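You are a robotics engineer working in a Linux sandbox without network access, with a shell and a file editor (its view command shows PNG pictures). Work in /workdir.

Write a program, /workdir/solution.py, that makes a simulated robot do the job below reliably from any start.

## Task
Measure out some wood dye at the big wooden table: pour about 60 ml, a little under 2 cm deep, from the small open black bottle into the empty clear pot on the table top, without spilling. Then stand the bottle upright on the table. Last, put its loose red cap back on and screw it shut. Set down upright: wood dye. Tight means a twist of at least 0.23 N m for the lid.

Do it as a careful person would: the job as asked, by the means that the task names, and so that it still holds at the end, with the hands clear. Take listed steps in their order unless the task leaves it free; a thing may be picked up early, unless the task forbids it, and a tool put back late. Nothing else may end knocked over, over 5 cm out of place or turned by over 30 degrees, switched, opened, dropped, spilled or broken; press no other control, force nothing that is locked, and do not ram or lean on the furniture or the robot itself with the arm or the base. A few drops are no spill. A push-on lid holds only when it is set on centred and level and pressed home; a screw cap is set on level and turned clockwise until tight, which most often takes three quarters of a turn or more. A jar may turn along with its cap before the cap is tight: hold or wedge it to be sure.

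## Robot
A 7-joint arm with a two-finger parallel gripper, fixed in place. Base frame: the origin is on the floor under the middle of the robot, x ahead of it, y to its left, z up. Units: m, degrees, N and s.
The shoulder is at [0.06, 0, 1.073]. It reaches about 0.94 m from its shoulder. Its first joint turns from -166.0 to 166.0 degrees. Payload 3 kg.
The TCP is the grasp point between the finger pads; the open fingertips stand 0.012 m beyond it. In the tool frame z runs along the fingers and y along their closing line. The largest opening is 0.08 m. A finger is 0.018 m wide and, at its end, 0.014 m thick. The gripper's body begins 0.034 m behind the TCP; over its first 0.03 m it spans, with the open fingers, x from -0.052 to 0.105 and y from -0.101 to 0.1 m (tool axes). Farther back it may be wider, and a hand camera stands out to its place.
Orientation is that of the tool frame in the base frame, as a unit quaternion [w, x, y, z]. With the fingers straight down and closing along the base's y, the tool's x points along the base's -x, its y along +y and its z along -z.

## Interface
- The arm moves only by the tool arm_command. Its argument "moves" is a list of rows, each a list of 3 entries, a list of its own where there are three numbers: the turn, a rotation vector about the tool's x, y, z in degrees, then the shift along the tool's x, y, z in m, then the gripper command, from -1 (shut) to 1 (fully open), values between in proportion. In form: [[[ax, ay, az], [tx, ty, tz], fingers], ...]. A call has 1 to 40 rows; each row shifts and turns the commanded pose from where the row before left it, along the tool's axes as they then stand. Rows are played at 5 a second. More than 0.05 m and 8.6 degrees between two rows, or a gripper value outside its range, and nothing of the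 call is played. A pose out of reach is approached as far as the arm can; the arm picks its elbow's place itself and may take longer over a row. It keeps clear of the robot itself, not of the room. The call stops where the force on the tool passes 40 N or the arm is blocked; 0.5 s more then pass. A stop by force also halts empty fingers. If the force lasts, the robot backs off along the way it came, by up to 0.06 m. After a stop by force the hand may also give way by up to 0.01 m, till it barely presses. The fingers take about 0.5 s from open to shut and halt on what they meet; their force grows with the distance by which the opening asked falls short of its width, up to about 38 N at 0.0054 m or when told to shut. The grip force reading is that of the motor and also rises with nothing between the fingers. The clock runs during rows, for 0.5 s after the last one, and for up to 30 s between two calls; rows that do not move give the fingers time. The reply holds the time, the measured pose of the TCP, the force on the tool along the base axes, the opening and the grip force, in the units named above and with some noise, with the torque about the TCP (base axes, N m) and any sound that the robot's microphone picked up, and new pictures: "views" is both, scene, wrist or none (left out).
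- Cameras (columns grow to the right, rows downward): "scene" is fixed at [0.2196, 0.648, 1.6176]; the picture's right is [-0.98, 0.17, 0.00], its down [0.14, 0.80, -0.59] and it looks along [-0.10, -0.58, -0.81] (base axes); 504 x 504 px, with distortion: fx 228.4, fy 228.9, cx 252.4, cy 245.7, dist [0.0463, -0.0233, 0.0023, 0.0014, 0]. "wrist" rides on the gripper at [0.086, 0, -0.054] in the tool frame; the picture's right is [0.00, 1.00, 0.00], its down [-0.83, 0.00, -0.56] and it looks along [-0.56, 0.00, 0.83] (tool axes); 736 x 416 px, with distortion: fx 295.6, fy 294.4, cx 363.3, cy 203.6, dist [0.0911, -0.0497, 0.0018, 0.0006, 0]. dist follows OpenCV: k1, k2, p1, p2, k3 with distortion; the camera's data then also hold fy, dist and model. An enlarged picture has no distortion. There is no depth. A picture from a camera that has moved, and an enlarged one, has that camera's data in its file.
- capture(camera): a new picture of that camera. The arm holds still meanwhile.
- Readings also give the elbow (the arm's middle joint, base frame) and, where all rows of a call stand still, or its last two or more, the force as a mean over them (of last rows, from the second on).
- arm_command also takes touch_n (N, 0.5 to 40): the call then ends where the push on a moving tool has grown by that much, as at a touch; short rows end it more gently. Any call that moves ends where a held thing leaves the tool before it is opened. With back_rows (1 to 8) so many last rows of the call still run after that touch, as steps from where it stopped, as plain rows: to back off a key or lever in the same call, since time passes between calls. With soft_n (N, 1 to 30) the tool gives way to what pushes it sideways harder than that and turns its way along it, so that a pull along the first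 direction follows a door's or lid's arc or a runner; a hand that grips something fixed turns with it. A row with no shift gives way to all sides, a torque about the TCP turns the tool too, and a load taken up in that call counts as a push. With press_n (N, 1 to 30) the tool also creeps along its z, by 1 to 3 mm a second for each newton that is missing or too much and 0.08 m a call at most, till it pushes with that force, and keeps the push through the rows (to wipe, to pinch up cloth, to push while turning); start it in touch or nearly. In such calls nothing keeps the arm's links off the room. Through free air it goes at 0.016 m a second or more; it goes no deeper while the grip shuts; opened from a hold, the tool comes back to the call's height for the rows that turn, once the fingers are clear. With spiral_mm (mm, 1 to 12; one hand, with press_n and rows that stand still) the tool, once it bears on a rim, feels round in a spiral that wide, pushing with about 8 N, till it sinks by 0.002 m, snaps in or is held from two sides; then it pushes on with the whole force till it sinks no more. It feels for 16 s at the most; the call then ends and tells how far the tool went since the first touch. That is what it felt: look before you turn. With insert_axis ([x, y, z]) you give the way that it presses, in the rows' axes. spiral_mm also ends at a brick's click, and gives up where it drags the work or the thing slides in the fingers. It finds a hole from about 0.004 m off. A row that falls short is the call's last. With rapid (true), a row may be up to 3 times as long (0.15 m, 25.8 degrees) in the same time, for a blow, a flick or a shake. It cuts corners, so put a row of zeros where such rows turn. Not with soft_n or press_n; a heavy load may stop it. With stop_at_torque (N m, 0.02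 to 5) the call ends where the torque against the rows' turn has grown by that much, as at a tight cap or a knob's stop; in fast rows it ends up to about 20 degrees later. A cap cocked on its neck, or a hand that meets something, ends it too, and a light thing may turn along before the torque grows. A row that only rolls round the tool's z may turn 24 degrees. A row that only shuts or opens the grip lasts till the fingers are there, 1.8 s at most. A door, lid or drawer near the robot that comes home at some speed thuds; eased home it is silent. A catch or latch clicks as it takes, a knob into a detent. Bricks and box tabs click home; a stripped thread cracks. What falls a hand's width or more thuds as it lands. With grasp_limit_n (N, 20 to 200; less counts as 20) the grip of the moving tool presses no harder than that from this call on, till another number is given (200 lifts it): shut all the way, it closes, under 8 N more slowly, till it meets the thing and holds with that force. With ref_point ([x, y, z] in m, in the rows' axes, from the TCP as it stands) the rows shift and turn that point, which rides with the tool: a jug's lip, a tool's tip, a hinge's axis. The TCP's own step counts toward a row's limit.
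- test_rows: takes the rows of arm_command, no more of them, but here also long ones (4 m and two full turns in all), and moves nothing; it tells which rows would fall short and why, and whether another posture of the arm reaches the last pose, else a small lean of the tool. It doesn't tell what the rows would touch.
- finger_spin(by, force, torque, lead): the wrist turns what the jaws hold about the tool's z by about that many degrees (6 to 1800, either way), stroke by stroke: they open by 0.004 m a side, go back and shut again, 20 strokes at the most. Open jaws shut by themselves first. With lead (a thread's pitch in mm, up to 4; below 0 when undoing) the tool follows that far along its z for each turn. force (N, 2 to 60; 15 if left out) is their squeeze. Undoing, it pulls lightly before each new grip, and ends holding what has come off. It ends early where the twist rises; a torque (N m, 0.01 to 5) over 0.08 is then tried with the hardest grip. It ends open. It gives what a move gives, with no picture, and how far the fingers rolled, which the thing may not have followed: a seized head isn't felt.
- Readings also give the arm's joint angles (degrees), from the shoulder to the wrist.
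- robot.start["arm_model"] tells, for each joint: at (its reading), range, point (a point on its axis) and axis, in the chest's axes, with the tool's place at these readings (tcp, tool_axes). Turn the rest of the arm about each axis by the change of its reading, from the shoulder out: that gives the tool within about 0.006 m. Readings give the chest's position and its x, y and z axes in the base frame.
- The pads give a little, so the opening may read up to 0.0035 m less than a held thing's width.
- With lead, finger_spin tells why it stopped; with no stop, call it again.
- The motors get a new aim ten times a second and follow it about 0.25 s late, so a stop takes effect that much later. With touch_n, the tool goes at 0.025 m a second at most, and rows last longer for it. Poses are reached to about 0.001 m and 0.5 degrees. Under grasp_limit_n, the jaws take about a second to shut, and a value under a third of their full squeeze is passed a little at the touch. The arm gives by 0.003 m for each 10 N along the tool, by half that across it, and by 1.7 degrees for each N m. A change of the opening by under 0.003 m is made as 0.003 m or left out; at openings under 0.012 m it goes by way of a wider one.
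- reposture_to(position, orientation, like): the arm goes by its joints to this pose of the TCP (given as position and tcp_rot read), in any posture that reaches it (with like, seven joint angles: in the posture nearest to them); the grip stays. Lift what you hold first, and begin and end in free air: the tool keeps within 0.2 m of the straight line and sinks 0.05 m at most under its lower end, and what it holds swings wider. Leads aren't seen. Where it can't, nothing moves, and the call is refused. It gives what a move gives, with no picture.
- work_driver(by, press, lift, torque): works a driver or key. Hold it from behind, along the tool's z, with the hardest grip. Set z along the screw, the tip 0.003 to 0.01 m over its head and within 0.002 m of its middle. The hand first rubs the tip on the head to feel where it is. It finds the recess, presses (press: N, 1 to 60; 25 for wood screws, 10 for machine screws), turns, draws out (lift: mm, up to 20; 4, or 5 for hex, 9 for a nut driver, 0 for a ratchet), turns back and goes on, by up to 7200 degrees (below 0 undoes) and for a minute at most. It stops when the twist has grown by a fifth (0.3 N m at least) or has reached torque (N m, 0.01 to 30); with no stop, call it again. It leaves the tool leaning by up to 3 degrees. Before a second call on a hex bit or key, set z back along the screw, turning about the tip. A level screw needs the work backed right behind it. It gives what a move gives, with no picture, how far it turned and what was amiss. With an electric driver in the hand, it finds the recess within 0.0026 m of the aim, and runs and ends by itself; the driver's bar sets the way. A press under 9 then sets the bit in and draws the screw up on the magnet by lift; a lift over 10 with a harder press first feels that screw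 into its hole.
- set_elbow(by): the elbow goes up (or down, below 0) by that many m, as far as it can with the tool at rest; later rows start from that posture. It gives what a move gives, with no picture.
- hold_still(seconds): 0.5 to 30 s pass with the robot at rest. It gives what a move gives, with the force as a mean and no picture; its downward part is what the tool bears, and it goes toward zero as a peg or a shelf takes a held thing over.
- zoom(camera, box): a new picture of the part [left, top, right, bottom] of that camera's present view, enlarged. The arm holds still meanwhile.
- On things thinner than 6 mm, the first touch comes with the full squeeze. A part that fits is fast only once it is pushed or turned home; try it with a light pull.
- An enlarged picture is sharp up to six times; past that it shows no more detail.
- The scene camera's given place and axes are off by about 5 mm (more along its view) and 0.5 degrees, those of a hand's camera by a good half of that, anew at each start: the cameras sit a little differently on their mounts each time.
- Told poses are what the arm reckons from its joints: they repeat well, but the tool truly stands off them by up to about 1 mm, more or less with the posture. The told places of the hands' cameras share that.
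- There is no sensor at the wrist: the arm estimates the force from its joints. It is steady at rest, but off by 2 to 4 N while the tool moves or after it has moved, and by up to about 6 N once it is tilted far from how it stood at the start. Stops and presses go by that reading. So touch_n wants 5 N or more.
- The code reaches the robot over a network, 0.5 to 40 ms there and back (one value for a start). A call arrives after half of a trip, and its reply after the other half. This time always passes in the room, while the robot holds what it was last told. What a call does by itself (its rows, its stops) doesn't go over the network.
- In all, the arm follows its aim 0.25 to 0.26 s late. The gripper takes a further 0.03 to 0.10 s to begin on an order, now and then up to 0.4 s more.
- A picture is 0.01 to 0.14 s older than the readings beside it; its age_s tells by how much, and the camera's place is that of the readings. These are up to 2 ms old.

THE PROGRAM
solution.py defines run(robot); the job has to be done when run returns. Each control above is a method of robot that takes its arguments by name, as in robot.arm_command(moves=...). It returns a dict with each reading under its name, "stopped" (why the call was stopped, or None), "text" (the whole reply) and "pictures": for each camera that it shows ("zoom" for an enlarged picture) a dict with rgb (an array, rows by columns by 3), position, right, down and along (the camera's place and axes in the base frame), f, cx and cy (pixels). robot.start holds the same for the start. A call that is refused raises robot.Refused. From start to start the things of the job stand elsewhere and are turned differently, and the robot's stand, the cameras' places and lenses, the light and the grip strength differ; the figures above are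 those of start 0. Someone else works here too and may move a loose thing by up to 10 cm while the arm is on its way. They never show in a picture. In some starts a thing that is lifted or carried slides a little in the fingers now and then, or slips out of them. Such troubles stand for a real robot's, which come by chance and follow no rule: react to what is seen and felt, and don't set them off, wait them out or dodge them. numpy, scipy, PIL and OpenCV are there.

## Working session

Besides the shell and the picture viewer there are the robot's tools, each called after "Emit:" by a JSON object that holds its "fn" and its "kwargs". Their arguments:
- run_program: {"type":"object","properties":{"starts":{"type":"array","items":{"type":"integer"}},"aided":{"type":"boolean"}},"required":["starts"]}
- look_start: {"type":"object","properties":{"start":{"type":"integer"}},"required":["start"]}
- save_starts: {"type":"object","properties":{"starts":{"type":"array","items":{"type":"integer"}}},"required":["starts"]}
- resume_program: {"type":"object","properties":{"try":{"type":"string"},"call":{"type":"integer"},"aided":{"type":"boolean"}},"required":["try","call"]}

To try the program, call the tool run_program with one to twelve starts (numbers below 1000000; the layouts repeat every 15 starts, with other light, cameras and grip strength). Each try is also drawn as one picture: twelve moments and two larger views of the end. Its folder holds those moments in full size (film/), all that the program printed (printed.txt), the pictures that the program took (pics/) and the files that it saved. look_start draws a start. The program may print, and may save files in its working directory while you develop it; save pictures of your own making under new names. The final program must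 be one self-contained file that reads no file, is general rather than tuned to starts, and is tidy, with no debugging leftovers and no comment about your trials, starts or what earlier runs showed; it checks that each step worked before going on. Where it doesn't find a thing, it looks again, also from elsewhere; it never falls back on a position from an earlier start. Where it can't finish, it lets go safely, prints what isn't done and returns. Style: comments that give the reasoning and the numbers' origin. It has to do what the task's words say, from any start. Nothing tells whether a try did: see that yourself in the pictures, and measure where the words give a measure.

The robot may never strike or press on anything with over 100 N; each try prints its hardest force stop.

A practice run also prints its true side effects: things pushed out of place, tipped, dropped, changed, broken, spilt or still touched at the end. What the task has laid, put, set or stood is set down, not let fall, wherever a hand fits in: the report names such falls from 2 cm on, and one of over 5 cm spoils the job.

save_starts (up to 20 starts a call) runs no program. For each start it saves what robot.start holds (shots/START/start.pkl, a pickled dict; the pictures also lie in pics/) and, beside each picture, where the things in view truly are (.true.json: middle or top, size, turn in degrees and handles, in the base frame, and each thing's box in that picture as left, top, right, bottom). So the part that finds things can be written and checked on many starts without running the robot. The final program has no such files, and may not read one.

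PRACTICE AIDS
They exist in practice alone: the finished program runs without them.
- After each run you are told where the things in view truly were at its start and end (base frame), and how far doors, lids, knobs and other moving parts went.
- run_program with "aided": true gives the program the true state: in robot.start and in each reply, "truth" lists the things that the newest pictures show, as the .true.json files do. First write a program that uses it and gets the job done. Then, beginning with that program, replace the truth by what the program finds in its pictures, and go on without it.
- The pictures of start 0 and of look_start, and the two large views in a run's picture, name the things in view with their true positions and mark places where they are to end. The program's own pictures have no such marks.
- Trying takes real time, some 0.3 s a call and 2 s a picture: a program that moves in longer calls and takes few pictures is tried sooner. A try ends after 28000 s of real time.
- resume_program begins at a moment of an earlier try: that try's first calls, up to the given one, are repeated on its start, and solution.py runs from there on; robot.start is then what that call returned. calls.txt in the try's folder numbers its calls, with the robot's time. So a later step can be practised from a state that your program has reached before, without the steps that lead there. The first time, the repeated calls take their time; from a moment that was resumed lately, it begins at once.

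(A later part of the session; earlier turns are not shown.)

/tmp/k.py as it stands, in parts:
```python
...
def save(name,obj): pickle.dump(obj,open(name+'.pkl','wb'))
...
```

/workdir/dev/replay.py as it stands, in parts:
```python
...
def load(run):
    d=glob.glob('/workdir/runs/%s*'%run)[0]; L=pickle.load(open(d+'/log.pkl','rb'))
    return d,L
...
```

View /tmp/levels.png

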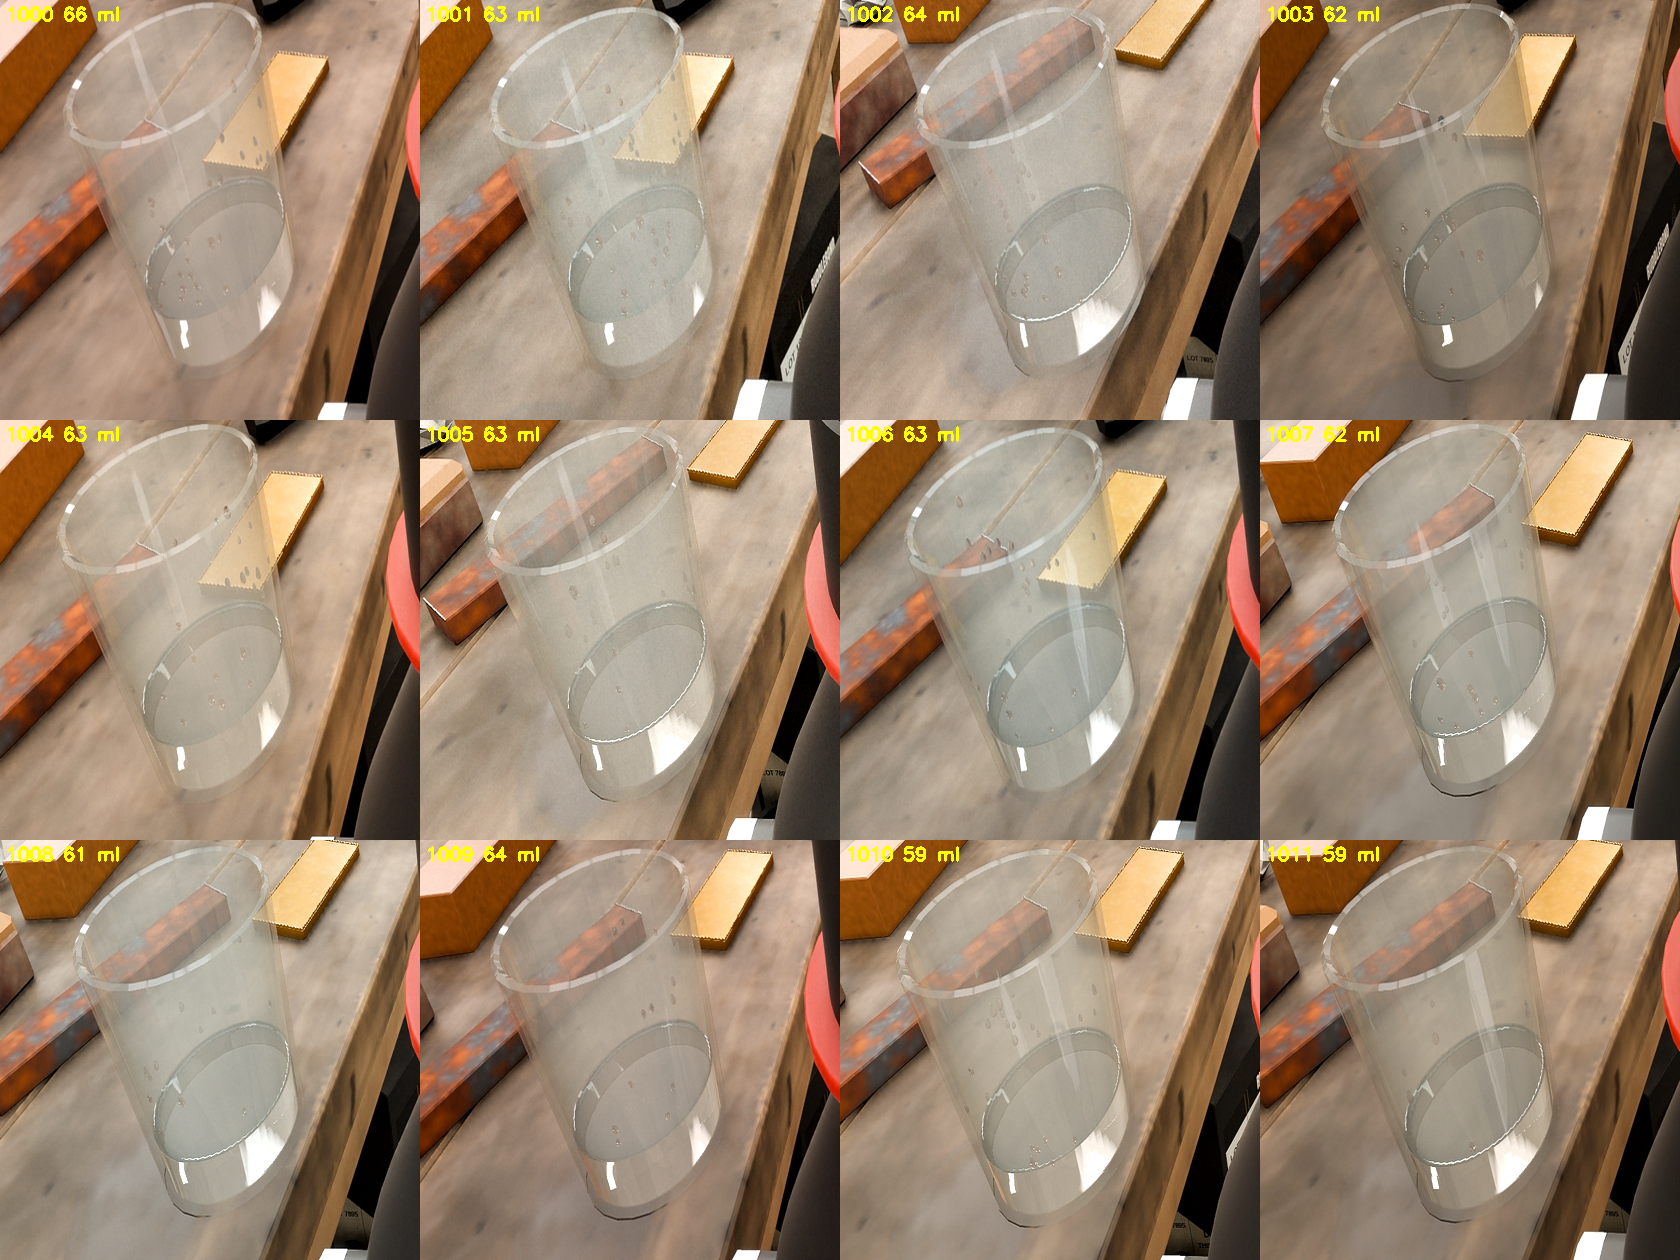

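View /tmp/caps.png

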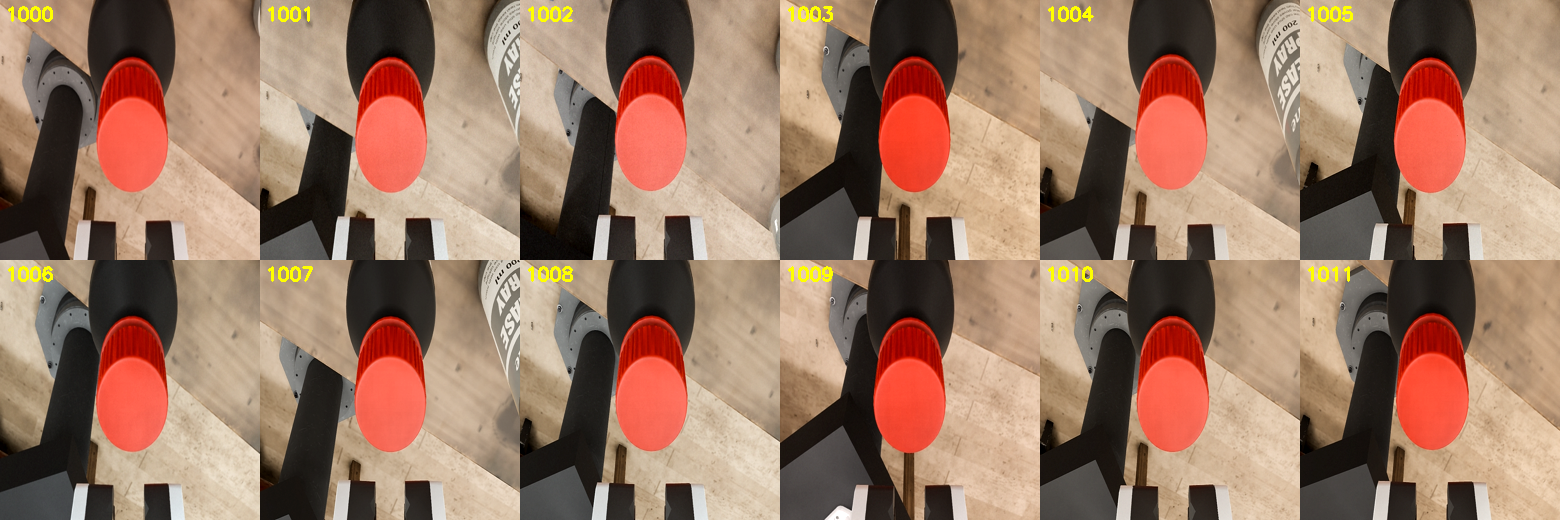

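```bash
cd /workdir; cp solution.py dev/final_040.py; md5sum solution.py; cat > dev/seatcall.py <<'E'
import glob,json,sys
for d in sorted(glob.glob('/workdir/runs/%s_*'%sys.argv[1])):
    Z=sorted(glob.glob(d+'/pics/*_zoom.json'))
    calls=[l.split() for l in open(d+'/calls.txt')]
    zi=[c[0] for c in calls if c[-1]=='zoom']
    print(d.split('/')[-1],[(i,json.load(open(z))['position'][2]) for z,i in list(zip(Z,zi))[-6:]])
E
python3 dev/seatcall.py 040
cat > solution.py <<'E'
def run(robot):
    for t in robot.start.get("truth", []):
        if t["name"] in ("lid", "wood dye bottle"):
            print(t["name"], t.get("middle", t.get("centre")), t["yaw"])
E
```

```text
c657189e5b872e9fd08d9fe02be5349a  solution.py
040_start1000 [('185', 1.0999), ('187', 1.0999), ('191', 1.077), ('203', 1.1144), ('214', 1.1159), ('225', 1.1157)]
040_start1001 [('180', 1.1001), ('182', 1.1), ('186', 1.0769), ('198', 1.1151), ('209', 1.1154), ('220', 1.1152)]
040_start1002 [('205', 1.098), ('207', 1.098), ('211', 1.0753), ('223', 1.1136), ('234', 1.1128), ('246', 1.1153)]
040_start1003 [('201', 1.0987), ('203', 1.0987), ('207', 1.076), ('219', 1.1162), ('230', 1.1152), ('241', 1.1153)]
040_start1004 [('167', 1.0997), ('169', 1.0997), ('173', 1.0775), ('185', 1.1162), ('197', 1.1175), ('208', 1.1165)]
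040_start1005 [('185', 1.0993), ('187', 1.0994), ('191', 1.0773), ('203', 1.1156), ('214', 1.1158), ('225', 1.1159)]
040_start1006 [('249', 1.0995), ('251', 1.0995), ('255', 1.0767), ('267', 1.1146), ('278', 1.1159), ('289', 1.1159)]
040_start1007 [('206', 1.1001), ('208', 1.1001), ('212', 1.0778), ('224', 1.1152), ('236', 1.1173), ('247', 1.1163)]
040_start1008 [('191', 1.0992), ('193', 1.0991), ('197', 1.0813), ('209', 1.1136), ('220', 1.1159), ('231', 1.1154)]
040_start1009 [('173', 1.0989), ('175', 1.0988), ('179', 1.0759), ('191', 1.1158), ('202', 1.1154), ('213', 1.1159)]
040_start1010 [('187', 1.0993), ('191', 1.077), ('203', 1.114), ('214', 1.1165), ('223', 1.117), ('234', 1.1165)]
040_start1011 [('189', 1.0997), ('191', 1.0997), ('195', 1.0786), ('207', 1.1179), ('219', 1.1162), ('230', 1.1152)]
```

Emit:
{"fn": "resume_program", "kwargs": {"try": "040_start1000", "call": 191, "aided": true}}

```text
start 1000: the program ran to its end; ended at 253 s after 0 calls; force stops 0; side effects: bottle/cap is still touched; picture: runs/041_start1000/film.png
truly, at the start (base frame, m): wood dye bottle middle [0.475, 0.529, 0.944], turned 151.0 degrees; odds pot middle [0.696, 0.266, 0.912], turned -72.0 degrees; main table top [0.932, 0.458, 0.87], turned -45.0 degrees; lid middle [0.53, 0.431, 0.878], turned -135.0 degrees; release spray can middle [0.615, 0.474, 0.945], turned -165.0 degrees; rag middle [0.32, 0.668, 0.872], its own corners [[0.27, 0.77, 0.871], [0.21, 0.681, 0.871], [0.373, 0.571, 0.871], [0.421, 0.664, 0.871]], 100% lying open
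truly, at the end (base frame, m): wood dye bottle middle [0.472, 0.529, 0.944], turned 151.0 degrees; odds pot middle [0.696, 0.266, 0.912], turned -72.0 degrees; main table top [0.932, 0.458, 0.87], turned -45.0 degrees; lid middle [0.472, 0.529, 1.017], turned 126.0 degrees; release spray can middle [0.615, 0.474, 0.945], turned -165.0 degrees; rag middle [0.633, 0.644, 0.892], its own corners [[0.694, 0.589, 0.871], [0.57, 0.551, 0.871], [0.57, 0.647, 0.878], [0.719, 0.646, 0.877]], 23% lying open; rag middle [0.451, 0.734, 0.895], its own corners [[0.482, 0.7, 0.871], [0.349, 0.681, 0.878], [0.413, 0.668, 0.924], [0.574, 0.723, 0.876]], 16% lying open; rag middle [0.32, 0.668, 0.872], its own corners [[0.27, 0.77, 0.871], [0.21, 0.681, 0.871], [0.373, 0.571, 0.871], [0.421, 0.664, 0.871]], 100% lying open; work cap middle [0.56, 0.841, 1.076]; round file middle [0.852, 0.569, 0.884], turned -50.0 degrees; sanding block middle [0.82, 0.453, 0.886], turned -40.0 degrees; bench vice jaw middle [0.524, 0.907, 1.006], slid to 0.0 (shut -0.014, open 0.036); rusty steel bar middle [0.785, 0.346, 0.876], turned -65.0 degrees
truly, parts that move: bench vice jaw slides from -14 (shut) to 36 (open) mm: 0 at the start, 0 to 0 on the way, 0 at the end
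wood dye bottle [0.472, 0.529, 0.944] 151.0
lid [0.472, 0.529, 1.017] 126.0
```

Emit:
{"fn": "resume_program", "kwargs": {"try": "040_start1001", "call": 186}}

```text
start 1001: the program ran to its end; ended at 230 s after 0 calls; force stops 0; side effects: bottle/cap is still touched; picture: runs/042_start1001/film.png
truly, at the start (base frame, m): wood dye bottle middle [0.442, 0.472, 0.944], turned -78.0 degrees; odds pot middle [0.616, 0.197, 0.912], turned -31.0 degrees; main table top [0.861, 0.387, 0.87], turned -45.0 degrees; release spray can middle [0.544, 0.403, 0.945], turned -165.0 degrees; lid middle [0.46, 0.361, 0.878], turned -135.0 degrees; rusty steel bar middle [0.714, 0.276, 0.876], turned -65.0 degrees; brass plate middle [0.721, 0.141, 0.873], turned -50.0 degrees
truly, at the end (base frame, m): wood dye bottle middle [0.437, 0.474, 0.944], turned -77.0 degrees; odds pot middle [0.616, 0.197, 0.912], turned -31.0 degrees; main table top [0.861, 0.387, 0.87], turned -45.0 degrees; lid middle [0.437, 0.474, 1.017], turned 46.0 degrees; release spray can middle [0.544, 0.403, 0.945], turned -165.0 degrees; rag middle [0.562, 0.573, 0.892], its own corners [[0.623, 0.518, 0.871], [0.5, 0.48, 0.871], [0.5, 0.577, 0.878], [0.649, 0.575, 0.877]], 23% lying open; rag middle [0.38, 0.664, 0.895], its own corners [[0.411, 0.63, 0.871], [0.279, 0.61, 0.878], [0.342, 0.598, 0.924], [0.504, 0.652, 0.876]], 16% lying open; rag middle [0.249, 0.597, 0.872], its own corners [[0.2, 0.699, 0.871], [0.139, 0.611, 0.871], [0.302, 0.5, 0.871], [0.35, 0.593, 0.871]], 100% lying open; work cap middle [0.49, 0.77, 1.076]; round file middle [0.782, 0.499, 0.884], turned -50.0 degrees; sanding block middle [0.75, 0.382, 0.886], turned -40.0 degrees; bench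 vice jaw middle [0.453, 0.837, 1.006], slid to 0.0 (shut -0.014, open 0.036); rusty steel bar middle [0.714, 0.276, 0.876], turned -65.0 degrees; bench vice screw middle [0.382, 0.908, 0.954], turned to 0.0 degrees (shut -1260.0, open 3240.0)
truly, parts that move: bench vice jaw slides from -14 (shut) to 36 (open) mm: 0 at the start, 0 to 0 on the way, 0 at the end; bench vice screw turns from -1260 (shut) to 3240 (open) degrees: 0 at the start, 0 to 0 on the way, 0 at the end
```

Emit:
{"fn": "resume_program", "kwargs": {"try": "040_start1002", "call": 211}}

```text
start 1002: the program ran to its end; ended at 272 s after 0 calls; force stops 0; side effects: bottle/cap is still touched; picture: runs/043_start1002/film.png
truly, at the start (base frame, m): wood dye bottle middle [0.68, 0.092, 0.944], turned 169.0 degrees; odds pot middle [0.61, -0.162, 0.912], turned -113.0 degrees; main table top [0.932, -0.285, 0.87], turned -90.0 degrees
truly, at the end (base frame, m): wood dye bottle middle [0.674, 0.108, 0.944], turned 170.0 degrees; odds pot middle [0.61, -0.162, 0.912], turned -113.0 degrees; main table top [0.932, -0.285, 0.87], turned -90.0 degrees; lid middle [0.674, 0.108, 1.016], turned 80.0 degrees; release spray can middle [0.72, -0.05, 0.945], turned 150.0 degrees; rag middle [0.788, 0.25, 0.895], its own corners [[0.786, 0.204, 0.871], [0.678, 0.285, 0.878], [0.715, 0.23, 0.924], [0.867, 0.155, 0.876]], 16% lying open; rag middle [0.853, 0.058, 0.892], its own corners [[0.857, -0.025, 0.871], [0.743, 0.036, 0.871], [0.811, 0.105, 0.878], [0.915, -0.002, 0.877]], 23% lying open; rag middle [0.649, 0.296, 0.872], its own corners [[0.685, 0.403, 0.871], [0.58, 0.384, 0.871], [0.617, 0.19, 0.871], [0.717, 0.222, 0.871]], 100% lying open; work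 cap middle [0.941, 0.248, 1.076]; round file middle [0.955, -0.15, 0.884], turned -95.0 degrees; sanding block middle [0.85, -0.21, 0.886], turned -85.0 degrees; rusty steel bar middle [0.75, -0.26, 0.876], turned -110.0 degrees
truly, parts that move: bench vice jaw slides from -14 (shut) to 36 (open) mm: 0 at the start, 0 to 0 on the way, 0 at the end; bench vice screw turns from -1260 (shut) to 3240 (open) degrees: 0 at the start, 0 to 0 on the way, 0 at the end
```

Emit:
{"fn": "resume_program", "kwargs": {"try": "040_start1003", "call": 207}}

```text
start 1003: the program ran to its end; ended at 262 s after 0 calls; force stops 0; side effects: bottle/cap is still touched; picture: runs/044_start1003/film.png
truly, at the start (base frame, m): wood dye bottle middle [0.408, 0.412, 0.944], turned -3.0 degrees; odds pot middle [0.642, 0.178, 0.912], turned 38.0 degrees; main table top [0.896, 0.352, 0.87], turned -45.0 degrees; release spray can middle [0.58, 0.368, 0.945], turned -165.0 degrees; lid middle [0.495, 0.325, 0.878], turned -135.0 degrees
truly, at the end (base frame, m): wood dye bottle middle [0.404, 0.416, 0.944], turned 0.0 degrees; odds pot middle [0.642, 0.178, 0.912], turned 38.0 degrees; main table top [0.896, 0.352, 0.87], turned -45.0 degrees; lid middle [0.404, 0.416, 1.017], turned 119.0 degrees; release spray can middle [0.58, 0.368, 0.945], turned -165.0 degrees; rag middle [0.284, 0.562, 0.872], its own corners [[0.235, 0.664, 0.871], [0.174, 0.575, 0.871], [0.338, 0.465, 0.871], [0.386, 0.558, 0.871]], 100% lying open; rag middle [0.416, 0.628, 0.895], its own corners [[0.447, 0.594, 0.871], [0.314, 0.575, 0.878], [0.378, 0.562, 0.924], [0.539, 0.617, 0.876]], 16% lying open; rag middle [0.597, 0.538, 0.892], its own corners [[0.659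, 0.483, 0.871], [0.535, 0.445, 0.871], [0.535, 0.542, 0.878], [0.684, 0.54, 0.877]], 23% lying open; work cap middle [0.525, 0.735, 1.076]; bench vice jaw middle [0.488, 0.801, 1.006], slid to 0.0 (shut -0.014, open 0.036); sanding block middle [0.785, 0.347, 0.886], turned -40.0 degrees; round file middle [0.817, 0.463, 0.884], turned -50.0 degrees; rusty steel bar middle [0.749, 0.241, 0.876], turned -65.0 degrees
truly, parts that move: bench vice jaw slides from -14 (shut) to 36 (open) mm: 0 at the start, 0 to 0 on the way, 0 at the end
```

Emit:
{"fn": "resume_program", "kwargs": {"try": "040_start1004", "call": 173}}

```text
start 1004: the program ran to its end; ended at 220 s after 0 calls; force stops 0; side effects: bottle/cap is still touched; picture: runs/045_start1004/film.png
truly, at the start (base frame, m): wood dye bottle middle [0.486, 0.504, 0.944], turned -122.0 degrees; odds pot middle [0.66, 0.232, 0.912], turned -1.0 degrees; main table top [0.896, 0.422, 0.87], turned -45.0 degrees; release spray can middle [0.58, 0.438, 0.945], turned -165.0 degrees; lid middle [0.495, 0.396, 0.878], turned -135.0 degrees
truly, at the end (base frame, m): wood dye bottle middle [0.48, 0.508, 0.944], turned -122.0 degrees; odds pot middle [0.66, 0.232, 0.912], turned -1.0 degrees; lid middle [0.48, 0.508, 1.017], turned 50.0 degrees; release spray can middle [0.58, 0.438, 0.945], turned -165.0 degrees; rag middle [0.597, 0.608, 0.892], its own corners [[0.659, 0.553, 0.871], [0.535, 0.515, 0.871], [0.535, 0.612, 0.878], [0.684, 0.611, 0.877]], 23% lying open; rag middle [0.416, 0.699, 0.895], its own corners [[0.447, 0.665, 0.871], [0.314, 0.646, 0.878], [0.378, 0.633, 0.924], [0.539, 0.688, 0.876]], 16% lying open; rag middle [0.285, 0.633, 0.872], its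 own corners [[0.235, 0.734, 0.871], [0.174, 0.646, 0.871], [0.338, 0.535, 0.871], [0.386, 0.628, 0.871]], 100% lying open; work cap middle [0.525, 0.805, 1.076]; round file middle [0.817, 0.534, 0.884], turned -50.0 degrees; sanding block middle [0.785, 0.417, 0.886], turned -40.0 degrees; rusty steel bar middle [0.75, 0.311, 0.876], turned -65.0 degrees; bench vice jaw middle [0.489, 0.872, 1.006], slid to 0.0 (shut -0.014, open 0.036); bench vice screw middle [0.417, 0.944, 0.954], turned to 0.0 degrees (shut -1260.0, open 3240.0)
truly, parts that move: bench vice jaw slides from -14 (shut) to 36 (open) mm: 0 at the start, 0 to 0 on the way, 0 at the end; bench vice screw turns from -1260 (shut) to 3240 (open) degrees: 0 at the start, 0 to 0 on the way, 0 at the end
```

Emit:
{"fn": "resume_program", "kwargs": {"try": "040_start1005", "call": 191}}

```text
start 1005: the program ran to its end; ended at 230 s after 0 calls; force stops 0; side effects: bottle/cap is still touched; picture: runs/046_start1005/film.png
truly, at the start (base frame, m): wood dye bottle middle [0.391, 0.459, 0.944], turned 32.0 degrees; odds pot middle [0.553, 0.246, 0.912], turned 152.0 degrees; main table top [0.861, 0.387, 0.87], turned -45.0 degrees
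truly, at the end (base frame, m): wood dye bottle middle [0.391, 0.464, 0.944], turned 33.0 degrees; odds pot middle [0.553, 0.246, 0.912], turned 152.0 degrees; main table top [0.861, 0.387, 0.87], turned -45.0 degrees; lid middle [0.391, 0.464, 1.017], turned 123.0 degrees; release spray can middle [0.544, 0.403, 0.945], turned -165.0 degrees; rag middle [0.38, 0.664, 0.895], its own corners [[0.411, 0.63, 0.871], [0.278, 0.61, 0.878], [0.342, 0.598, 0.924], [0.503, 0.653, 0.876]], 16% lying open; rag middle [0.562, 0.573, 0.892], its own corners [[0.623, 0.518, 0.871], [0.5, 0.48, 0.871], [0.5, 0.577, 0.878], [0.649, 0.575, 0.877]], 23% lying open; rag middle [0.249, 0.598, 0.872], its own corners [[0.199, 0.699, 0.871], [0.139, 0.611, 0.871], [0.302, 0.5, 0.871], [0.35, 0.593, 0.871]], 100% lying open; work cap middle [0.489, 0.77, 1.076]; bench vice jaw middle [0.453, 0.837, 1.006], slid to 0.0 (shut -0.014, open 0.036); round file middle [0.782, 0.499, 0.884], turned -50.0 degrees; sanding block middle [0.749, 0.382, 0.886], turned -40.0 degrees; rusty steel bar middle [0.714, 0.276, 0.876], turned -65.0 degrees
truly, parts that move: bench vice jaw slides from -14 (shut) to 36 (open) mm: 0 at the start, 0 to 0 on the way, 0 at the end; bench vice screw turns from -1260 (shut) to 3240 (open) degrees: 0 at the start, 0 to 0 on the way, 0 at the end
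```

Emit:
{"fn": "resume_program", "kwargs": {"try": "040_start1006", "call": 255}}

```text
start 1006: the program ran to its end; ended at 292 s after 0 calls; force stops 0; side effects: bottle/cap is still touched; picture: runs/047_start1006/film.png
truly, at the start (base frame, m): wood dye bottle middle [0.419, 0.495, 0.944], turned -177.0 degrees; odds pot middle [0.618, 0.26, 0.912], turned 33.0 degrees; main table top [0.861, 0.458, 0.87], turned -45.0 degrees
truly, at the end (base frame, m): wood dye bottle middle [0.394, 0.513, 0.944], turned -173.0 degrees; odds pot middle [0.618, 0.26, 0.912], turned 33.0 degrees; main table top [0.861, 0.458, 0.87], turned -45.0 degrees; lid middle [0.394, 0.513, 1.017], turned 132.0 degrees; release spray can middle [0.544, 0.474, 0.945], turned -165.0 degrees; rag middle [0.562, 0.644, 0.892], its own corners [[0.623, 0.589, 0.871], [0.5, 0.551, 0.871], [0.5, 0.648, 0.878], [0.649, 0.646, 0.877]], 23% lying open; rag middle [0.38, 0.734, 0.895], its own corners [[0.411, 0.701, 0.871], [0.278, 0.681, 0.878], [0.342, 0.668, 0.924], [0.503, 0.723, 0.876]], 16% lying open; rag middle [0.249, 0.668, 0.872], its own corners [[0.199, 0.77, 0.871], [0.139, 0.681, 0.871], [0.302, 0.571, 0.871], [0.35, 0.664, 0.871]], 100% lying open; work cap middle [0.489, 0.841, 1.076]; sanding block middle [0.749, 0.453, 0.886], turned -40.0 degrees; rusty steel bar middle [0.714, 0.347, 0.876], turned -65.0 degrees; round file middle [0.782, 0.569, 0.884], turned -50.0 degrees
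truly, parts that move: bench vice jaw slides from -14 (shut) to 36 (open) mm: 0 at the start, 0 to 0 on the way, 0 at the end
```

Emit:
{"fn": "resume_program", "kwargs": {"try": "040_start1007", "call": 212}}

```text
start 1007: the program ran to its end; ended at 270 s after 0 calls; force stops 0; side effects: bottle/cap is still touched; picture: runs/048_start1007/film.png
truly, at the start (base frame, m): wood dye bottle middle [0.517, 0.538, 0.944], turned -65.0 degrees; odds pot middle [0.675, 0.302, 0.912], turned -172.0 degrees; main table top [0.932, 0.458, 0.87], turned -45.0 degrees
truly, at the end (base frame, m): wood dye bottle middle [0.516, 0.532, 0.944], turned -73.0 degrees; odds pot middle [0.675, 0.302, 0.912], turned -172.0 degrees; main table top [0.932, 0.458, 0.87], turned -45.0 degrees; lid middle [0.516, 0.532, 1.017], turned 48.0 degrees; release spray can middle [0.615, 0.474, 0.945], turned -165.0 degrees; rag middle [0.633, 0.644, 0.892], its own corners [[0.694, 0.589, 0.871], [0.57, 0.551, 0.871], [0.57, 0.648, 0.878], [0.719, 0.646, 0.877]], 23% lying open; rag middle [0.451, 0.734, 0.895], its own corners [[0.482, 0.701, 0.871], [0.349, 0.681, 0.878], [0.413, 0.668, 0.924], [0.574, 0.723, 0.876]], 16% lying open; rag middle [0.32, 0.668, 0.872], its own corners [[0.27, 0.77, 0.871], [0.209, 0.681, 0.871], [0.373, 0.571, 0.871], [0.421, 0.664, 0.871]], 100% lying open; work cap middle [0.56, 0.841, 1.076]; round file middle [0.852, 0.569, 0.884], turned -50.0 degrees; sanding block middle [0.82, 0.453, 0.886], turned -40.0 degrees; rusty steel bar middle [0.785, 0.347, 0.876], turned -65.0 degrees; brass plate middle [0.792, 0.212, 0.873], turned -50.0 degrees
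truly, parts that move: bench vice jaw slides from -14 (shut) to 36 (open) mm: 0 at the start, 0 to 0 on the way, 0 at the end; bench vice screw turns from -1260 (shut) to 3240 (open) degrees: 0 at the start, 0 to 0 on the way, 0 at the end
```

Emit:
{"fn": "resume_program", "kwargs": {"try": "040_start1008", "call": 197}}

```text
start 1008: the program ran to its end; ended at 250 s after 0 calls; force stops 0; side effects: bottle/cap is still touched; picture: runs/049_start1008/film.png
truly, at the start (base frame, m): wood dye bottle middle [0.458, 0.477, 0.944], turned -177.0 degrees; odds pot middle [0.61, 0.265, 0.912], turned -18.0 degrees; main table top [0.896, 0.423, 0.87], turned -45.0 degrees; lid middle [0.495, 0.396, 0.878], turned -135.0 degrees; release spray can middle [0.58, 0.439, 0.945], turned -165.0 degrees
truly, at the end (base frame, m): wood dye bottle middle [0.433, 0.482, 0.944], turned -178.0 degrees; odds pot middle [0.61, 0.265, 0.912], turned -18.0 degrees; main table top [0.896, 0.423, 0.87], turned -45.0 degrees; lid middle [0.433, 0.482, 1.017], turned 119.0 degrees; release spray can middle [0.58, 0.439, 0.945], turned -165.0 degrees; rag middle [0.597, 0.609, 0.892], its own corners [[0.659, 0.553, 0.871], [0.535, 0.515, 0.871], [0.535, 0.612, 0.878], [0.684, 0.611, 0.877]], 23% lying open; rag middle [0.416, 0.699, 0.895], its own corners [[0.447, 0.665, 0.871], [0.314, 0.646, 0.878], [0.378, 0.633, 0.924], [0.539, 0.688, 0.876]], 16% lying open; rag middle [0.284, 0.633, 0.872], its own corners [[0.235, 0.734, 0.871], [0.174, 0.646, 0.871], [0.338, 0.535, 0.871], [0.386, 0.628, 0.871]], 100% lying open; work cap middle [0.525, 0.805, 1.076]; sanding block middle [0.785, 0.417, 0.886], turned -40.0 degrees; round file middle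 [0.817, 0.534, 0.884], turned -50.0 degrees; rusty steel bar middle [0.749, 0.311, 0.876], turned -65.0 degrees
truly, parts that move: bench vice jaw slides from -14 (shut) to 36 (open) mm: 0 at the start, 0 to 0 on the way, 0 at the end
```

Emit:
{"fn": "resume_program", "kwargs": {"try": "040_start1009", "call": 179}}

```text
start 1009: the program ran to its end; ended at 218 s after 0 calls; force stops 0; side effects: bottle/cap is still touched; picture: runs/050_start1009/film.png
truly, at the start (base frame, m): wood dye bottle middle [0.426, 0.376, 0.944], turned 113.0 degrees; odds pot middle [0.623, 0.202, 0.912], turned -12.0 degrees; main table top [0.896, 0.352, 0.87], turned -45.0 degrees; lid middle [0.495, 0.325, 0.878], turned -135.0 degrees; release spray can middle [0.58, 0.368, 0.945], turned -165.0 degrees; rag middle [0.285, 0.562, 0.872], its own corners [[0.235, 0.663, 0.871], [0.174, 0.575, 0.871], [0.338, 0.465, 0.871], [0.386, 0.558, 0.871]], 100% lying open
truly, at the end (base frame, m): wood dye bottle middle [0.414, 0.387, 0.944], turned 115.0 degrees; odds pot middle [0.623, 0.202, 0.912], turned -12.0 degrees; main table top [0.896, 0.352, 0.87], turned -45.0 degrees; lid middle [0.414, 0.388, 1.017], turned 100.0 degrees; release spray can middle [0.58, 0.368, 0.945], turned -165.0 degrees; rag middle [0.285, 0.562, 0.872], its own corners [[0.235, 0.663, 0.871], [0.174, 0.575, 0.871], [0.338, 0.465, 0.871], [0.386, 0.558, 0.871]], 100% lying open; rag middle [0.597, 0.538, 0.892], its own corners [[0.659, 0.483, 0.871], [0.535, 0.444, 0.871], [0.535, 0.541, 0.878], [0.684, 0.54, 0.877]], 23% lying open; rag middle [0.416, 0.628, 0.895], its own corners [[0.447, 0.594, 0.871], [0.314, 0.575, 0.878], [0.378, 0.562, 0.924], [0.539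, 0.617, 0.876]], 16% lying open; work cap middle [0.525, 0.735, 1.076]; rusty steel bar middle [0.75, 0.24, 0.876], turned -65.0 degrees; sanding block middle [0.785, 0.346, 0.886], turned -40.0 degrees; round file middle [0.817, 0.463, 0.884], turned -50.0 degrees
truly, parts that move: bench vice jaw slides from -14 (shut) to 36 (open) mm: 0 at the start, 0 to 0 on the way, 0 at the end
```

Emit:
{"fn": "resume_program", "kwargs": {"try": "040_start1010", "call": 191}}

```text
start 1010: the program ran to its end; ended at 230 s after 0 calls; force stops 0; side effects: bottle/cap is still touched; picture: runs/051_start1010/film.png
truly, at the start (base frame, m): wood dye bottle middle [0.434, 0.451, 0.944], turned 23.0 degrees; odds pot middle [0.616, 0.261, 0.912], turned -37.0 degrees; main table top [0.896, 0.422, 0.87], turned -45.0 degrees; lid middle [0.495, 0.396, 0.878], turned -135.0 degrees; release spray can middle [0.58, 0.438, 0.945], turned -165.0 degrees
truly, at the end (base frame, m): wood dye bottle middle [0.424, 0.466, 0.944], turned 25.0 degrees; odds pot middle [0.616, 0.261, 0.912], turned -37.0 degrees; main table top [0.896, 0.422, 0.87], turned -45.0 degrees; lid middle [0.424, 0.466, 1.017], turned 116.0 degrees; release spray can middle [0.58, 0.438, 0.945], turned -165.0 degrees; rag middle [0.597, 0.608, 0.892], its own corners [[0.659, 0.553, 0.871], [0.535, 0.515, 0.871], [0.535, 0.612, 0.878], [0.684, 0.611, 0.877]], 23% lying open; rag middle [0.285, 0.633, 0.872], its own corners [[0.235, 0.734, 0.871], [0.174, 0.646, 0.871], [0.338, 0.535, 0.871], [0.386, 0.628, 0.871]], 100% lying open; rag middle [0.416, 0.699, 0.895], its own corners [[0.447, 0.665, 0.871], [0.314, 0.646, 0.878], [0.378, 0.633, 0.924], [0.539, 0.688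, 0.876]], 16% lying open; work cap middle [0.525, 0.805, 1.076]; rusty steel bar middle [0.75, 0.311, 0.876], turned -65.0 degrees; sanding block middle [0.785, 0.417, 0.886], turned -40.0 degrees; round file middle [0.817, 0.534, 0.884], turned -50.0 degrees; bench vice jaw middle [0.489, 0.872, 1.006], slid to 0.0 (shut -0.014, open 0.036)
truly, parts that move: bench vice jaw slides from -14 (shut) to 36 (open) mm: 0 at the start, 0 to 0 on the way, 0 at the end
```

Emit:
{"fn": "resume_program", "kwargs": {"try": "040_start1011", "call": 195}}

```text
start 1011: the program ran to its end; ended at 230 s after 0 calls; force stops 0; side effects: bottle/cap is still touched; picture: runs/052_start1011/film.png
truly, at the start (base frame, m): wood dye bottle middle [0.385, 0.489, 0.944], turned -164.0 degrees; odds pot middle [0.61, 0.272, 0.912], turned -38.0 degrees; main table top [0.896, 0.422, 0.87], turned -45.0 degrees; release spray can middle [0.58, 0.438, 0.945], turned -165.0 degrees; lid middle [0.495, 0.396, 0.878], turned -135.0 degrees
truly, at the end (base frame, m): wood dye bottle middle [0.386, 0.491, 0.944], turned -168.0 degrees; odds pot middle [0.61, 0.272, 0.912], turned -38.0 degrees; main table top [0.896, 0.422, 0.87], turned -45.0 degrees; lid middle [0.386, 0.491, 1.017], turned 98.0 degrees; release spray can middle [0.58, 0.438, 0.945], turned -165.0 degrees; rag middle [0.285, 0.633, 0.872], its own corners [[0.235, 0.734, 0.871], [0.174, 0.646, 0.871], [0.338, 0.535, 0.871], [0.386, 0.628, 0.871]], 100% lying open; rag middle [0.416, 0.699, 0.895], its own corners [[0.447, 0.665, 0.871], [0.314, 0.646, 0.878], [0.378, 0.633, 0.924], [0.539, 0.688, 0.876]], 16% lying open; rag middle [0.597, 0.608, 0.892], its own corners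 [[0.659, 0.553, 0.871], [0.535, 0.515, 0.871], [0.535, 0.612, 0.878], [0.684, 0.611, 0.877]], 23% lying open; work cap middle [0.525, 0.805, 1.076]; bench vice jaw middle [0.489, 0.872, 1.006], slid to 0.0 (shut -0.014, open 0.036); round file middle [0.817, 0.534, 0.884], turned -50.0 degrees; sanding block middle [0.785, 0.417, 0.886], turned -40.0 degrees; rusty steel bar middle [0.75, 0.311, 0.876], turned -65.0 degrees
truly, parts that move: bench vice jaw slides from -14 (shut) to 36 (open) mm: 0 at the start, 0 to 0 on the way, 0 at the end
```

```bash
cd /workdir; cp dev/final_040.py solution.py; md5sum solution.py
```

```text
c657189e5b872e9fd08d9fe02be5349a  solution.py
```

Emit:
{"fn": "run_program", "kwargs": {"starts": [1012,1013,1014], "aided": false}}

```text
start 1012: the program ran to its end; ended at 293 s after 216 calls; force stops 2, the hardest at 42 N; side effects: none; picture: runs/053_start1012/film.png
truly, at the start (base frame, m): wood dye bottle middle [0.402, 0.431, 0.944], turned 84.0 degrees; odds pot middle [0.582, 0.228, 0.912], turned 24.0 degrees; main table top [0.861, 0.387, 0.87], turned -45.0 degrees; rag middle [0.249, 0.597, 0.872], its own corners [[0.2, 0.699, 0.871], [0.139, 0.611, 0.871], [0.302, 0.5, 0.871], [0.35, 0.593, 0.871]], 100% lying open
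truly, at the end (base frame, m): wood dye bottle middle [0.395, 0.443, 0.944], turned -43.0 degrees; odds pot middle [0.582, 0.228, 0.912], turned 24.0 degrees; main table top [0.861, 0.387, 0.87], turned -45.0 degrees; lid middle [0.395, 0.443, 1.014], turned 96.0 degrees; release spray can middle [0.544, 0.403, 0.945], turned -165.0 degrees; work cap middle [0.49, 0.77, 1.076]; rag middle [0.562, 0.573, 0.892], its own corners [[0.623, 0.518, 0.871], [0.5, 0.48, 0.871], [0.5, 0.577, 0.878], [0.649, 0.575, 0.877]], 23% lying open; rag middle [0.38, 0.664, 0.895], its own corners [[0.411, 0.63, 0.871], [0.279, 0.61, 0.878], [0.342, 0.598, 0.924], [0.504, 0.652, 0.876]], 16% lying open; rag middle [0.249, 0.597, 0.872], its own corners [[0.2, 0.699, 0.871], [0.139, 0.611, 0.871], [0.302, 0.5, 0.871], [0.35, 0.593, 0.871]], 100% lying open; bench vice jaw middle [0.453, 0.837, 1.006], slid to 0.0 (shut -0.014, open 0.036)
truly, parts that move: bench vice jaw slides from -14 (shut) to 36 (open) mm: 0 at the start, 0 to 0 on the way, 0 at the end
The pot holds 62 ml.
Done.

start 1013: the program ran to its end; ended at 298 s after 217 calls; force stops 2, the hardest at 41 N; side effects: none; picture: runs/053_start1013/film.png
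truly, at the start (base frame, m): wood dye bottle middle [0.438, 0.502, 0.944], turned -17.0 degrees; odds pot middle [0.645, 0.26, 0.912], turned 121.0 degrees; main table top [0.896, 0.422, 0.87], turned -45.0 degrees; rag middle [0.285, 0.633, 0.872], its own corners [[0.235, 0.734, 0.871], [0.174, 0.646, 0.871], [0.338, 0.535, 0.871], [0.386, 0.628, 0.871]], 100% lying open; lid middle [0.495, 0.396, 0.878], turned -135.0 degrees; rag middle [0.416, 0.699, 0.895], its own corners [[0.447, 0.665, 0.871], [0.314, 0.646, 0.878], [0.378, 0.633, 0.924], [0.539, 0.688, 0.876]], 16% lying open
truly, at the end (base frame, m): wood dye bottle middle [0.448, 0.508, 0.944], turned -175.0 degrees; odds pot middle [0.645, 0.26, 0.912], turned 121.0 degrees; main table top [0.896, 0.422, 0.87], turned -45.0 degrees; lid middle [0.448, 0.508, 1.014], turned 73.0 degrees; release spray can middle [0.58, 0.438, 0.945], turned -165.0 degrees; work cap middle [0.525, 0.805, 1.076]; rag middle [0.597, 0.608, 0.892], its own corners [[0.659, 0.553, 0.871], [0.535, 0.515, 0.871], [0.535, 0.612, 0.878], [0.684, 0.611, 0.877]], 23% lying open; rag middle [0.416, 0.699, 0.895], its own corners [[0.447, 0.665, 0.871], [0.314, 0.646, 0.878], [0.378, 0.633, 0.924], [0.539, 0.688, 0.876]], 16% lying open; rag middle [0.285, 0.633, 0.872], its own corners [[0.235, 0.734, 0.871], [0.174, 0.646, 0.871], [0.338, 0.535, 0.871], [0.386, 0.628, 0.871]], 100% lying open; bench vice jaw middle [0.489, 0.872, 1.006], slid to 0.0 (shut -0.014, open 0.036)
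truly, parts that move: bench vice jaw slides from -14 (shut) to 36 (open) mm: 0 at the start, 0 to 0 on the way, 0 at the end; bench vice screw turns from -1260 (shut) to 3240 (open) degrees: 0 at the start, 0 to 0 on the way, 0 at the end
The pot holds 60 ml.
Done.

start 1014: the program ran to its end; ended at 297 s after 223 calls; force stops 2, the hardest at 41 N; side effects: none; picture: runs/053_start1014/film.png
truly, at the start (base frame, m): wood dye bottle middle [0.38, 0.511, 0.944], turned -169.0 degrees; odds pot middle [0.542, 0.264, 0.912], turned 130.0 degrees; main table top [0.826, 0.422, 0.87], turned -45.0 degrees; rag middle [0.214, 0.633, 0.872], its own corners [[0.164, 0.734, 0.871], [0.103, 0.646, 0.871], [0.267, 0.535, 0.871], [0.315, 0.628, 0.871]], 100% lying open; lid middle [0.424, 0.396, 0.878], turned -135.0 degrees; rag middle [0.345, 0.699, 0.895], its own corners [[0.376, 0.665, 0.871], [0.243, 0.646, 0.878], [0.307, 0.633, 0.924], [0.468, 0.688, 0.876]], 16% lying open; release spray can middle [0.509, 0.438, 0.945], turned -165.0 degrees; work cap middle [0.454, 0.805, 1.076]
truly, at the end (base frame, m): wood dye bottle middle [0.383, 0.514, 0.944], turned 34.0 degrees; odds pot middle [0.542, 0.264, 0.912], turned 129.0 degrees; main table top [0.826, 0.422, 0.87], turned -45.0 degrees; lid middle [0.383, 0.514, 1.014], turned 4.0 degrees; release spray can middle [0.509, 0.438, 0.945], turned -165.0 degrees; work cap middle [0.454, 0.805, 1.076]; rag middle [0.527, 0.608, 0.892], its own corners [[0.588, 0.553, 0.871], [0.464, 0.515, 0.871], [0.464, 0.612, 0.878], [0.613, 0.611, 0.877]], 23% lying open; rag middle [0.345, 0.699, 0.895], its own corners [[0.376, 0.665, 0.871], [0.243, 0.646, 0.878], [0.307, 0.633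, 0.924], [0.468, 0.688, 0.876]], 16% lying open; rag middle [0.214, 0.633, 0.872], its own corners [[0.164, 0.734, 0.871], [0.103, 0.646, 0.871], [0.267, 0.535, 0.871], [0.315, 0.628, 0.871]], 100% lying open; bench vice jaw middle [0.418, 0.872, 1.006], slid to 0.0 (shut -0.014, open 0.036)
truly, parts that move: bench vice jaw slides from -14 (shut) to 36 (open) mm: 0 at the start, 0 to 0 on the way, 0 at the end; bench vice screw turns from -1260 (shut) to 3240 (open) degrees: 0 at the start, 0 to 0 on the way, 0 at the end
The pot holds 59 ml.
Done.
```

```bash
cd /workdir; python3 dev/verify.py 053 && python3 dev/seatcall.py 053 && python3 - <<'E'
from PIL import Image
a=Image.open('/tmp/levels.png'); b=Image.open('/tmp/caps.png')
m=Image.new('RGB',(1260,680)); m.paste(a.crop((0,0,1260,420)),(0,0)); m.paste(b.crop((0,0,780,260)),(0,420)); m.save('/tmp/m.png')
E
sed -n 55,72p runs/040_start1006/calls.txt; ls runs/040_start1006/pics | grep png | sed -n 18,32p; md5sum solution.py runs/053_start1012/solution.py
```

```text
1012 3 158_zoom.json ['62']
1013 3 160_zoom.json ['60']
1014 3 166_zoom.json ['59']
053_start1012 [('172', 1.099), ('174', 1.099), ('178', 1.0772), ('190', 1.1156), ('201', 1.1161), ('212', 1.1156)]
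053_start1013 [('173', 1.0977), ('175', 1.0978), ('179', 1.0754), ('191', 1.1138), ('202', 1.1139), ('213', 1.1147)]
053_start1014 [('179', 1.1002), ('181', 1.1002), ('185', 1.0773), ('197', 1.116), ('208', 1.1159), ('219', 1.1164)]
55 51.4 s hold_still
56 51.4 s zoom
57 52.9 s arm_command
58 54.2 s arm_command
59 55.2 s hold_still
60 55.2 s zoom
61 56.5 s arm_command
62 57.2 s arm_command
63 58.1 s arm_command
64 59.3 s arm_command
65 60.5 s arm_command
66 61.8 s arm_command
67 62.7 s arm_command
68 64.2 s arm_command
69 64.9 s arm_command
70 65.9 s hold_still
71 65.9 s capture
72 66.0 s zoom
047_zoom.png
053_zoom.png
057_zoom.png
060_zoom.png
064_zoom.png
068_zoom.png
081_wrist.png
082_zoom.png
083_zoom.png
084_zoom.png
089_wrist.png
090_zoom.png
095_zoom.png
099_zoom.png
104_wrist.png
c657189e5b872e9fd08d9fe02be5349a  solution.py
c657189e5b872e9fd08d9fe02be5349a  runs/053_start1012/solution.py
```

View /tmp/m.png

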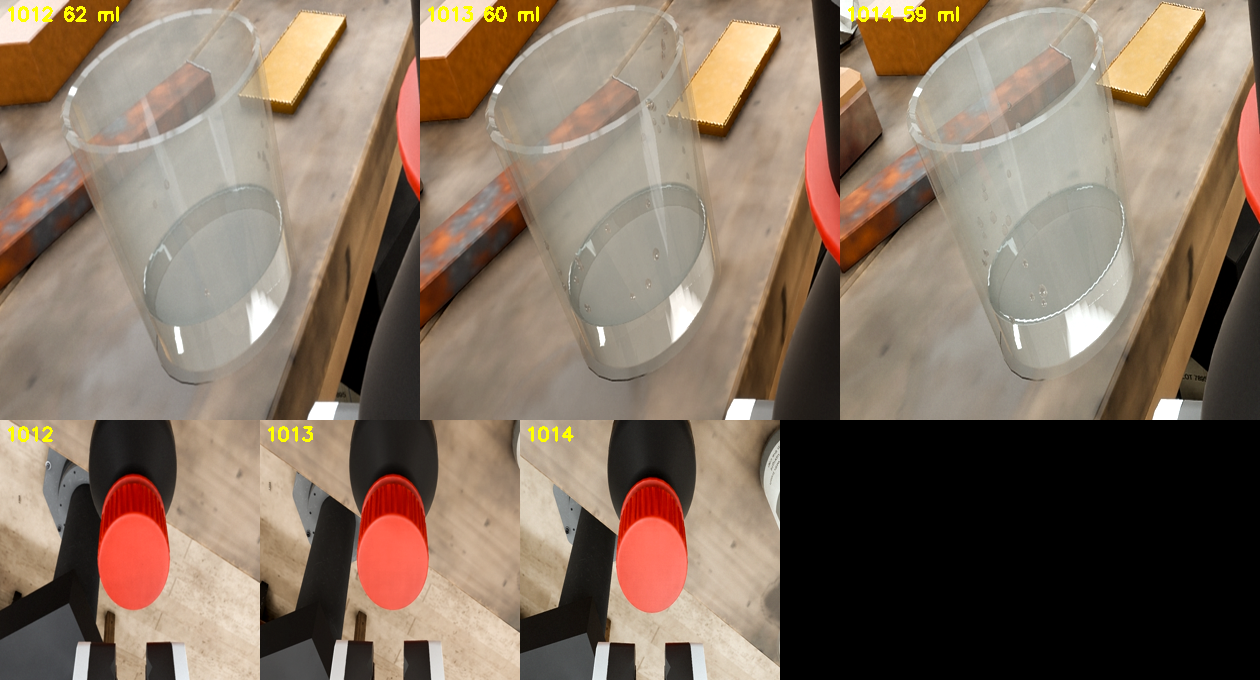

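View /workdir/runs/040_start1006/pics/081_wrist.png

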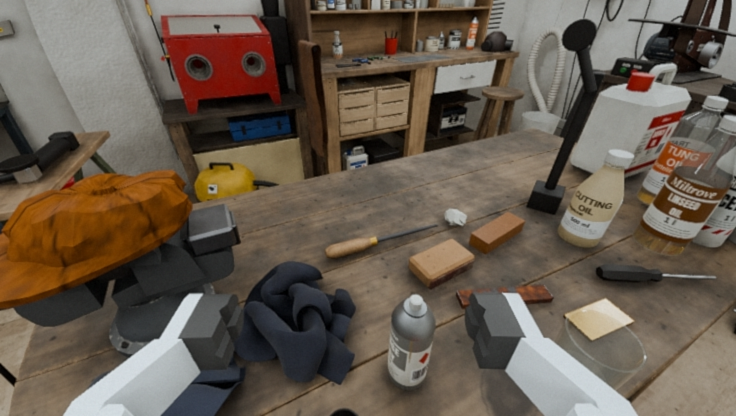

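```bash
cd /workdir; printf 'def run(robot):\n    pass\n' > solution.py
```

```text
(no output)
```

Emit:
{"fn": "resume_program", "kwargs": {"try": "053_start1012", "call": 178}}

```text
start 1012: the program ran to its end; ended at 222 s after 0 calls; force stops 0; side effects: bottle/cap is still touched; picture: runs/054_start1012/film.png
truly, at the start (base frame, m): wood dye bottle middle [0.402, 0.431, 0.944], turned 84.0 degrees; odds pot middle [0.582, 0.228, 0.912], turned 24.0 degrees; main table top [0.861, 0.387, 0.87], turned -45.0 degrees; rag middle [0.249, 0.597, 0.872], its own corners [[0.2, 0.699, 0.871], [0.139, 0.611, 0.871], [0.302, 0.5, 0.871], [0.35, 0.593, 0.871]], 100% lying open
truly, at the end (base frame, m): wood dye bottle middle [0.39, 0.439, 0.944], turned 85.0 degrees; odds pot middle [0.582, 0.228, 0.912], turned 24.0 degrees; main table top [0.861, 0.387, 0.87], turned -45.0 degrees; lid middle [0.39, 0.439, 1.017], turned 121.0 degrees; release spray can middle [0.544, 0.403, 0.945], turned -165.0 degrees; rag middle [0.562, 0.573, 0.892], its own corners [[0.623, 0.518, 0.871], [0.5, 0.48, 0.871], [0.5, 0.577, 0.878], [0.649, 0.575, 0.877]], 23% lying open; rag middle [0.38, 0.664, 0.895], its own corners [[0.411, 0.63, 0.871], [0.279, 0.61, 0.878], [0.342, 0.598, 0.924], [0.504, 0.652, 0.876]], 16% lying open; rag middle [0.249, 0.597, 0.872], its own corners [[0.2, 0.699, 0.871], [0.139, 0.611, 0.871], [0.302, 0.5, 0.871], [0.35, 0.593, 0.871]], 100% lying open; work cap middle [0.49, 0.77, 1.076]; sanding block middle [0.75, 0.382, 0.886], turned -40.0 degrees; rusty steel bar middle [0.714, 0.276, 0.876], turned -65.0 degrees; round file middle [0.782, 0.499, 0.884], turned -50.0 degrees; bench vice jaw middle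 [0.453, 0.837, 1.006], slid to 0.0 (shut -0.014, open 0.036)
truly, parts that move: bench vice jaw slides from -14 (shut) to 36 (open) mm: 0 at the start, 0 to 0 on the way, 0 at the end
```

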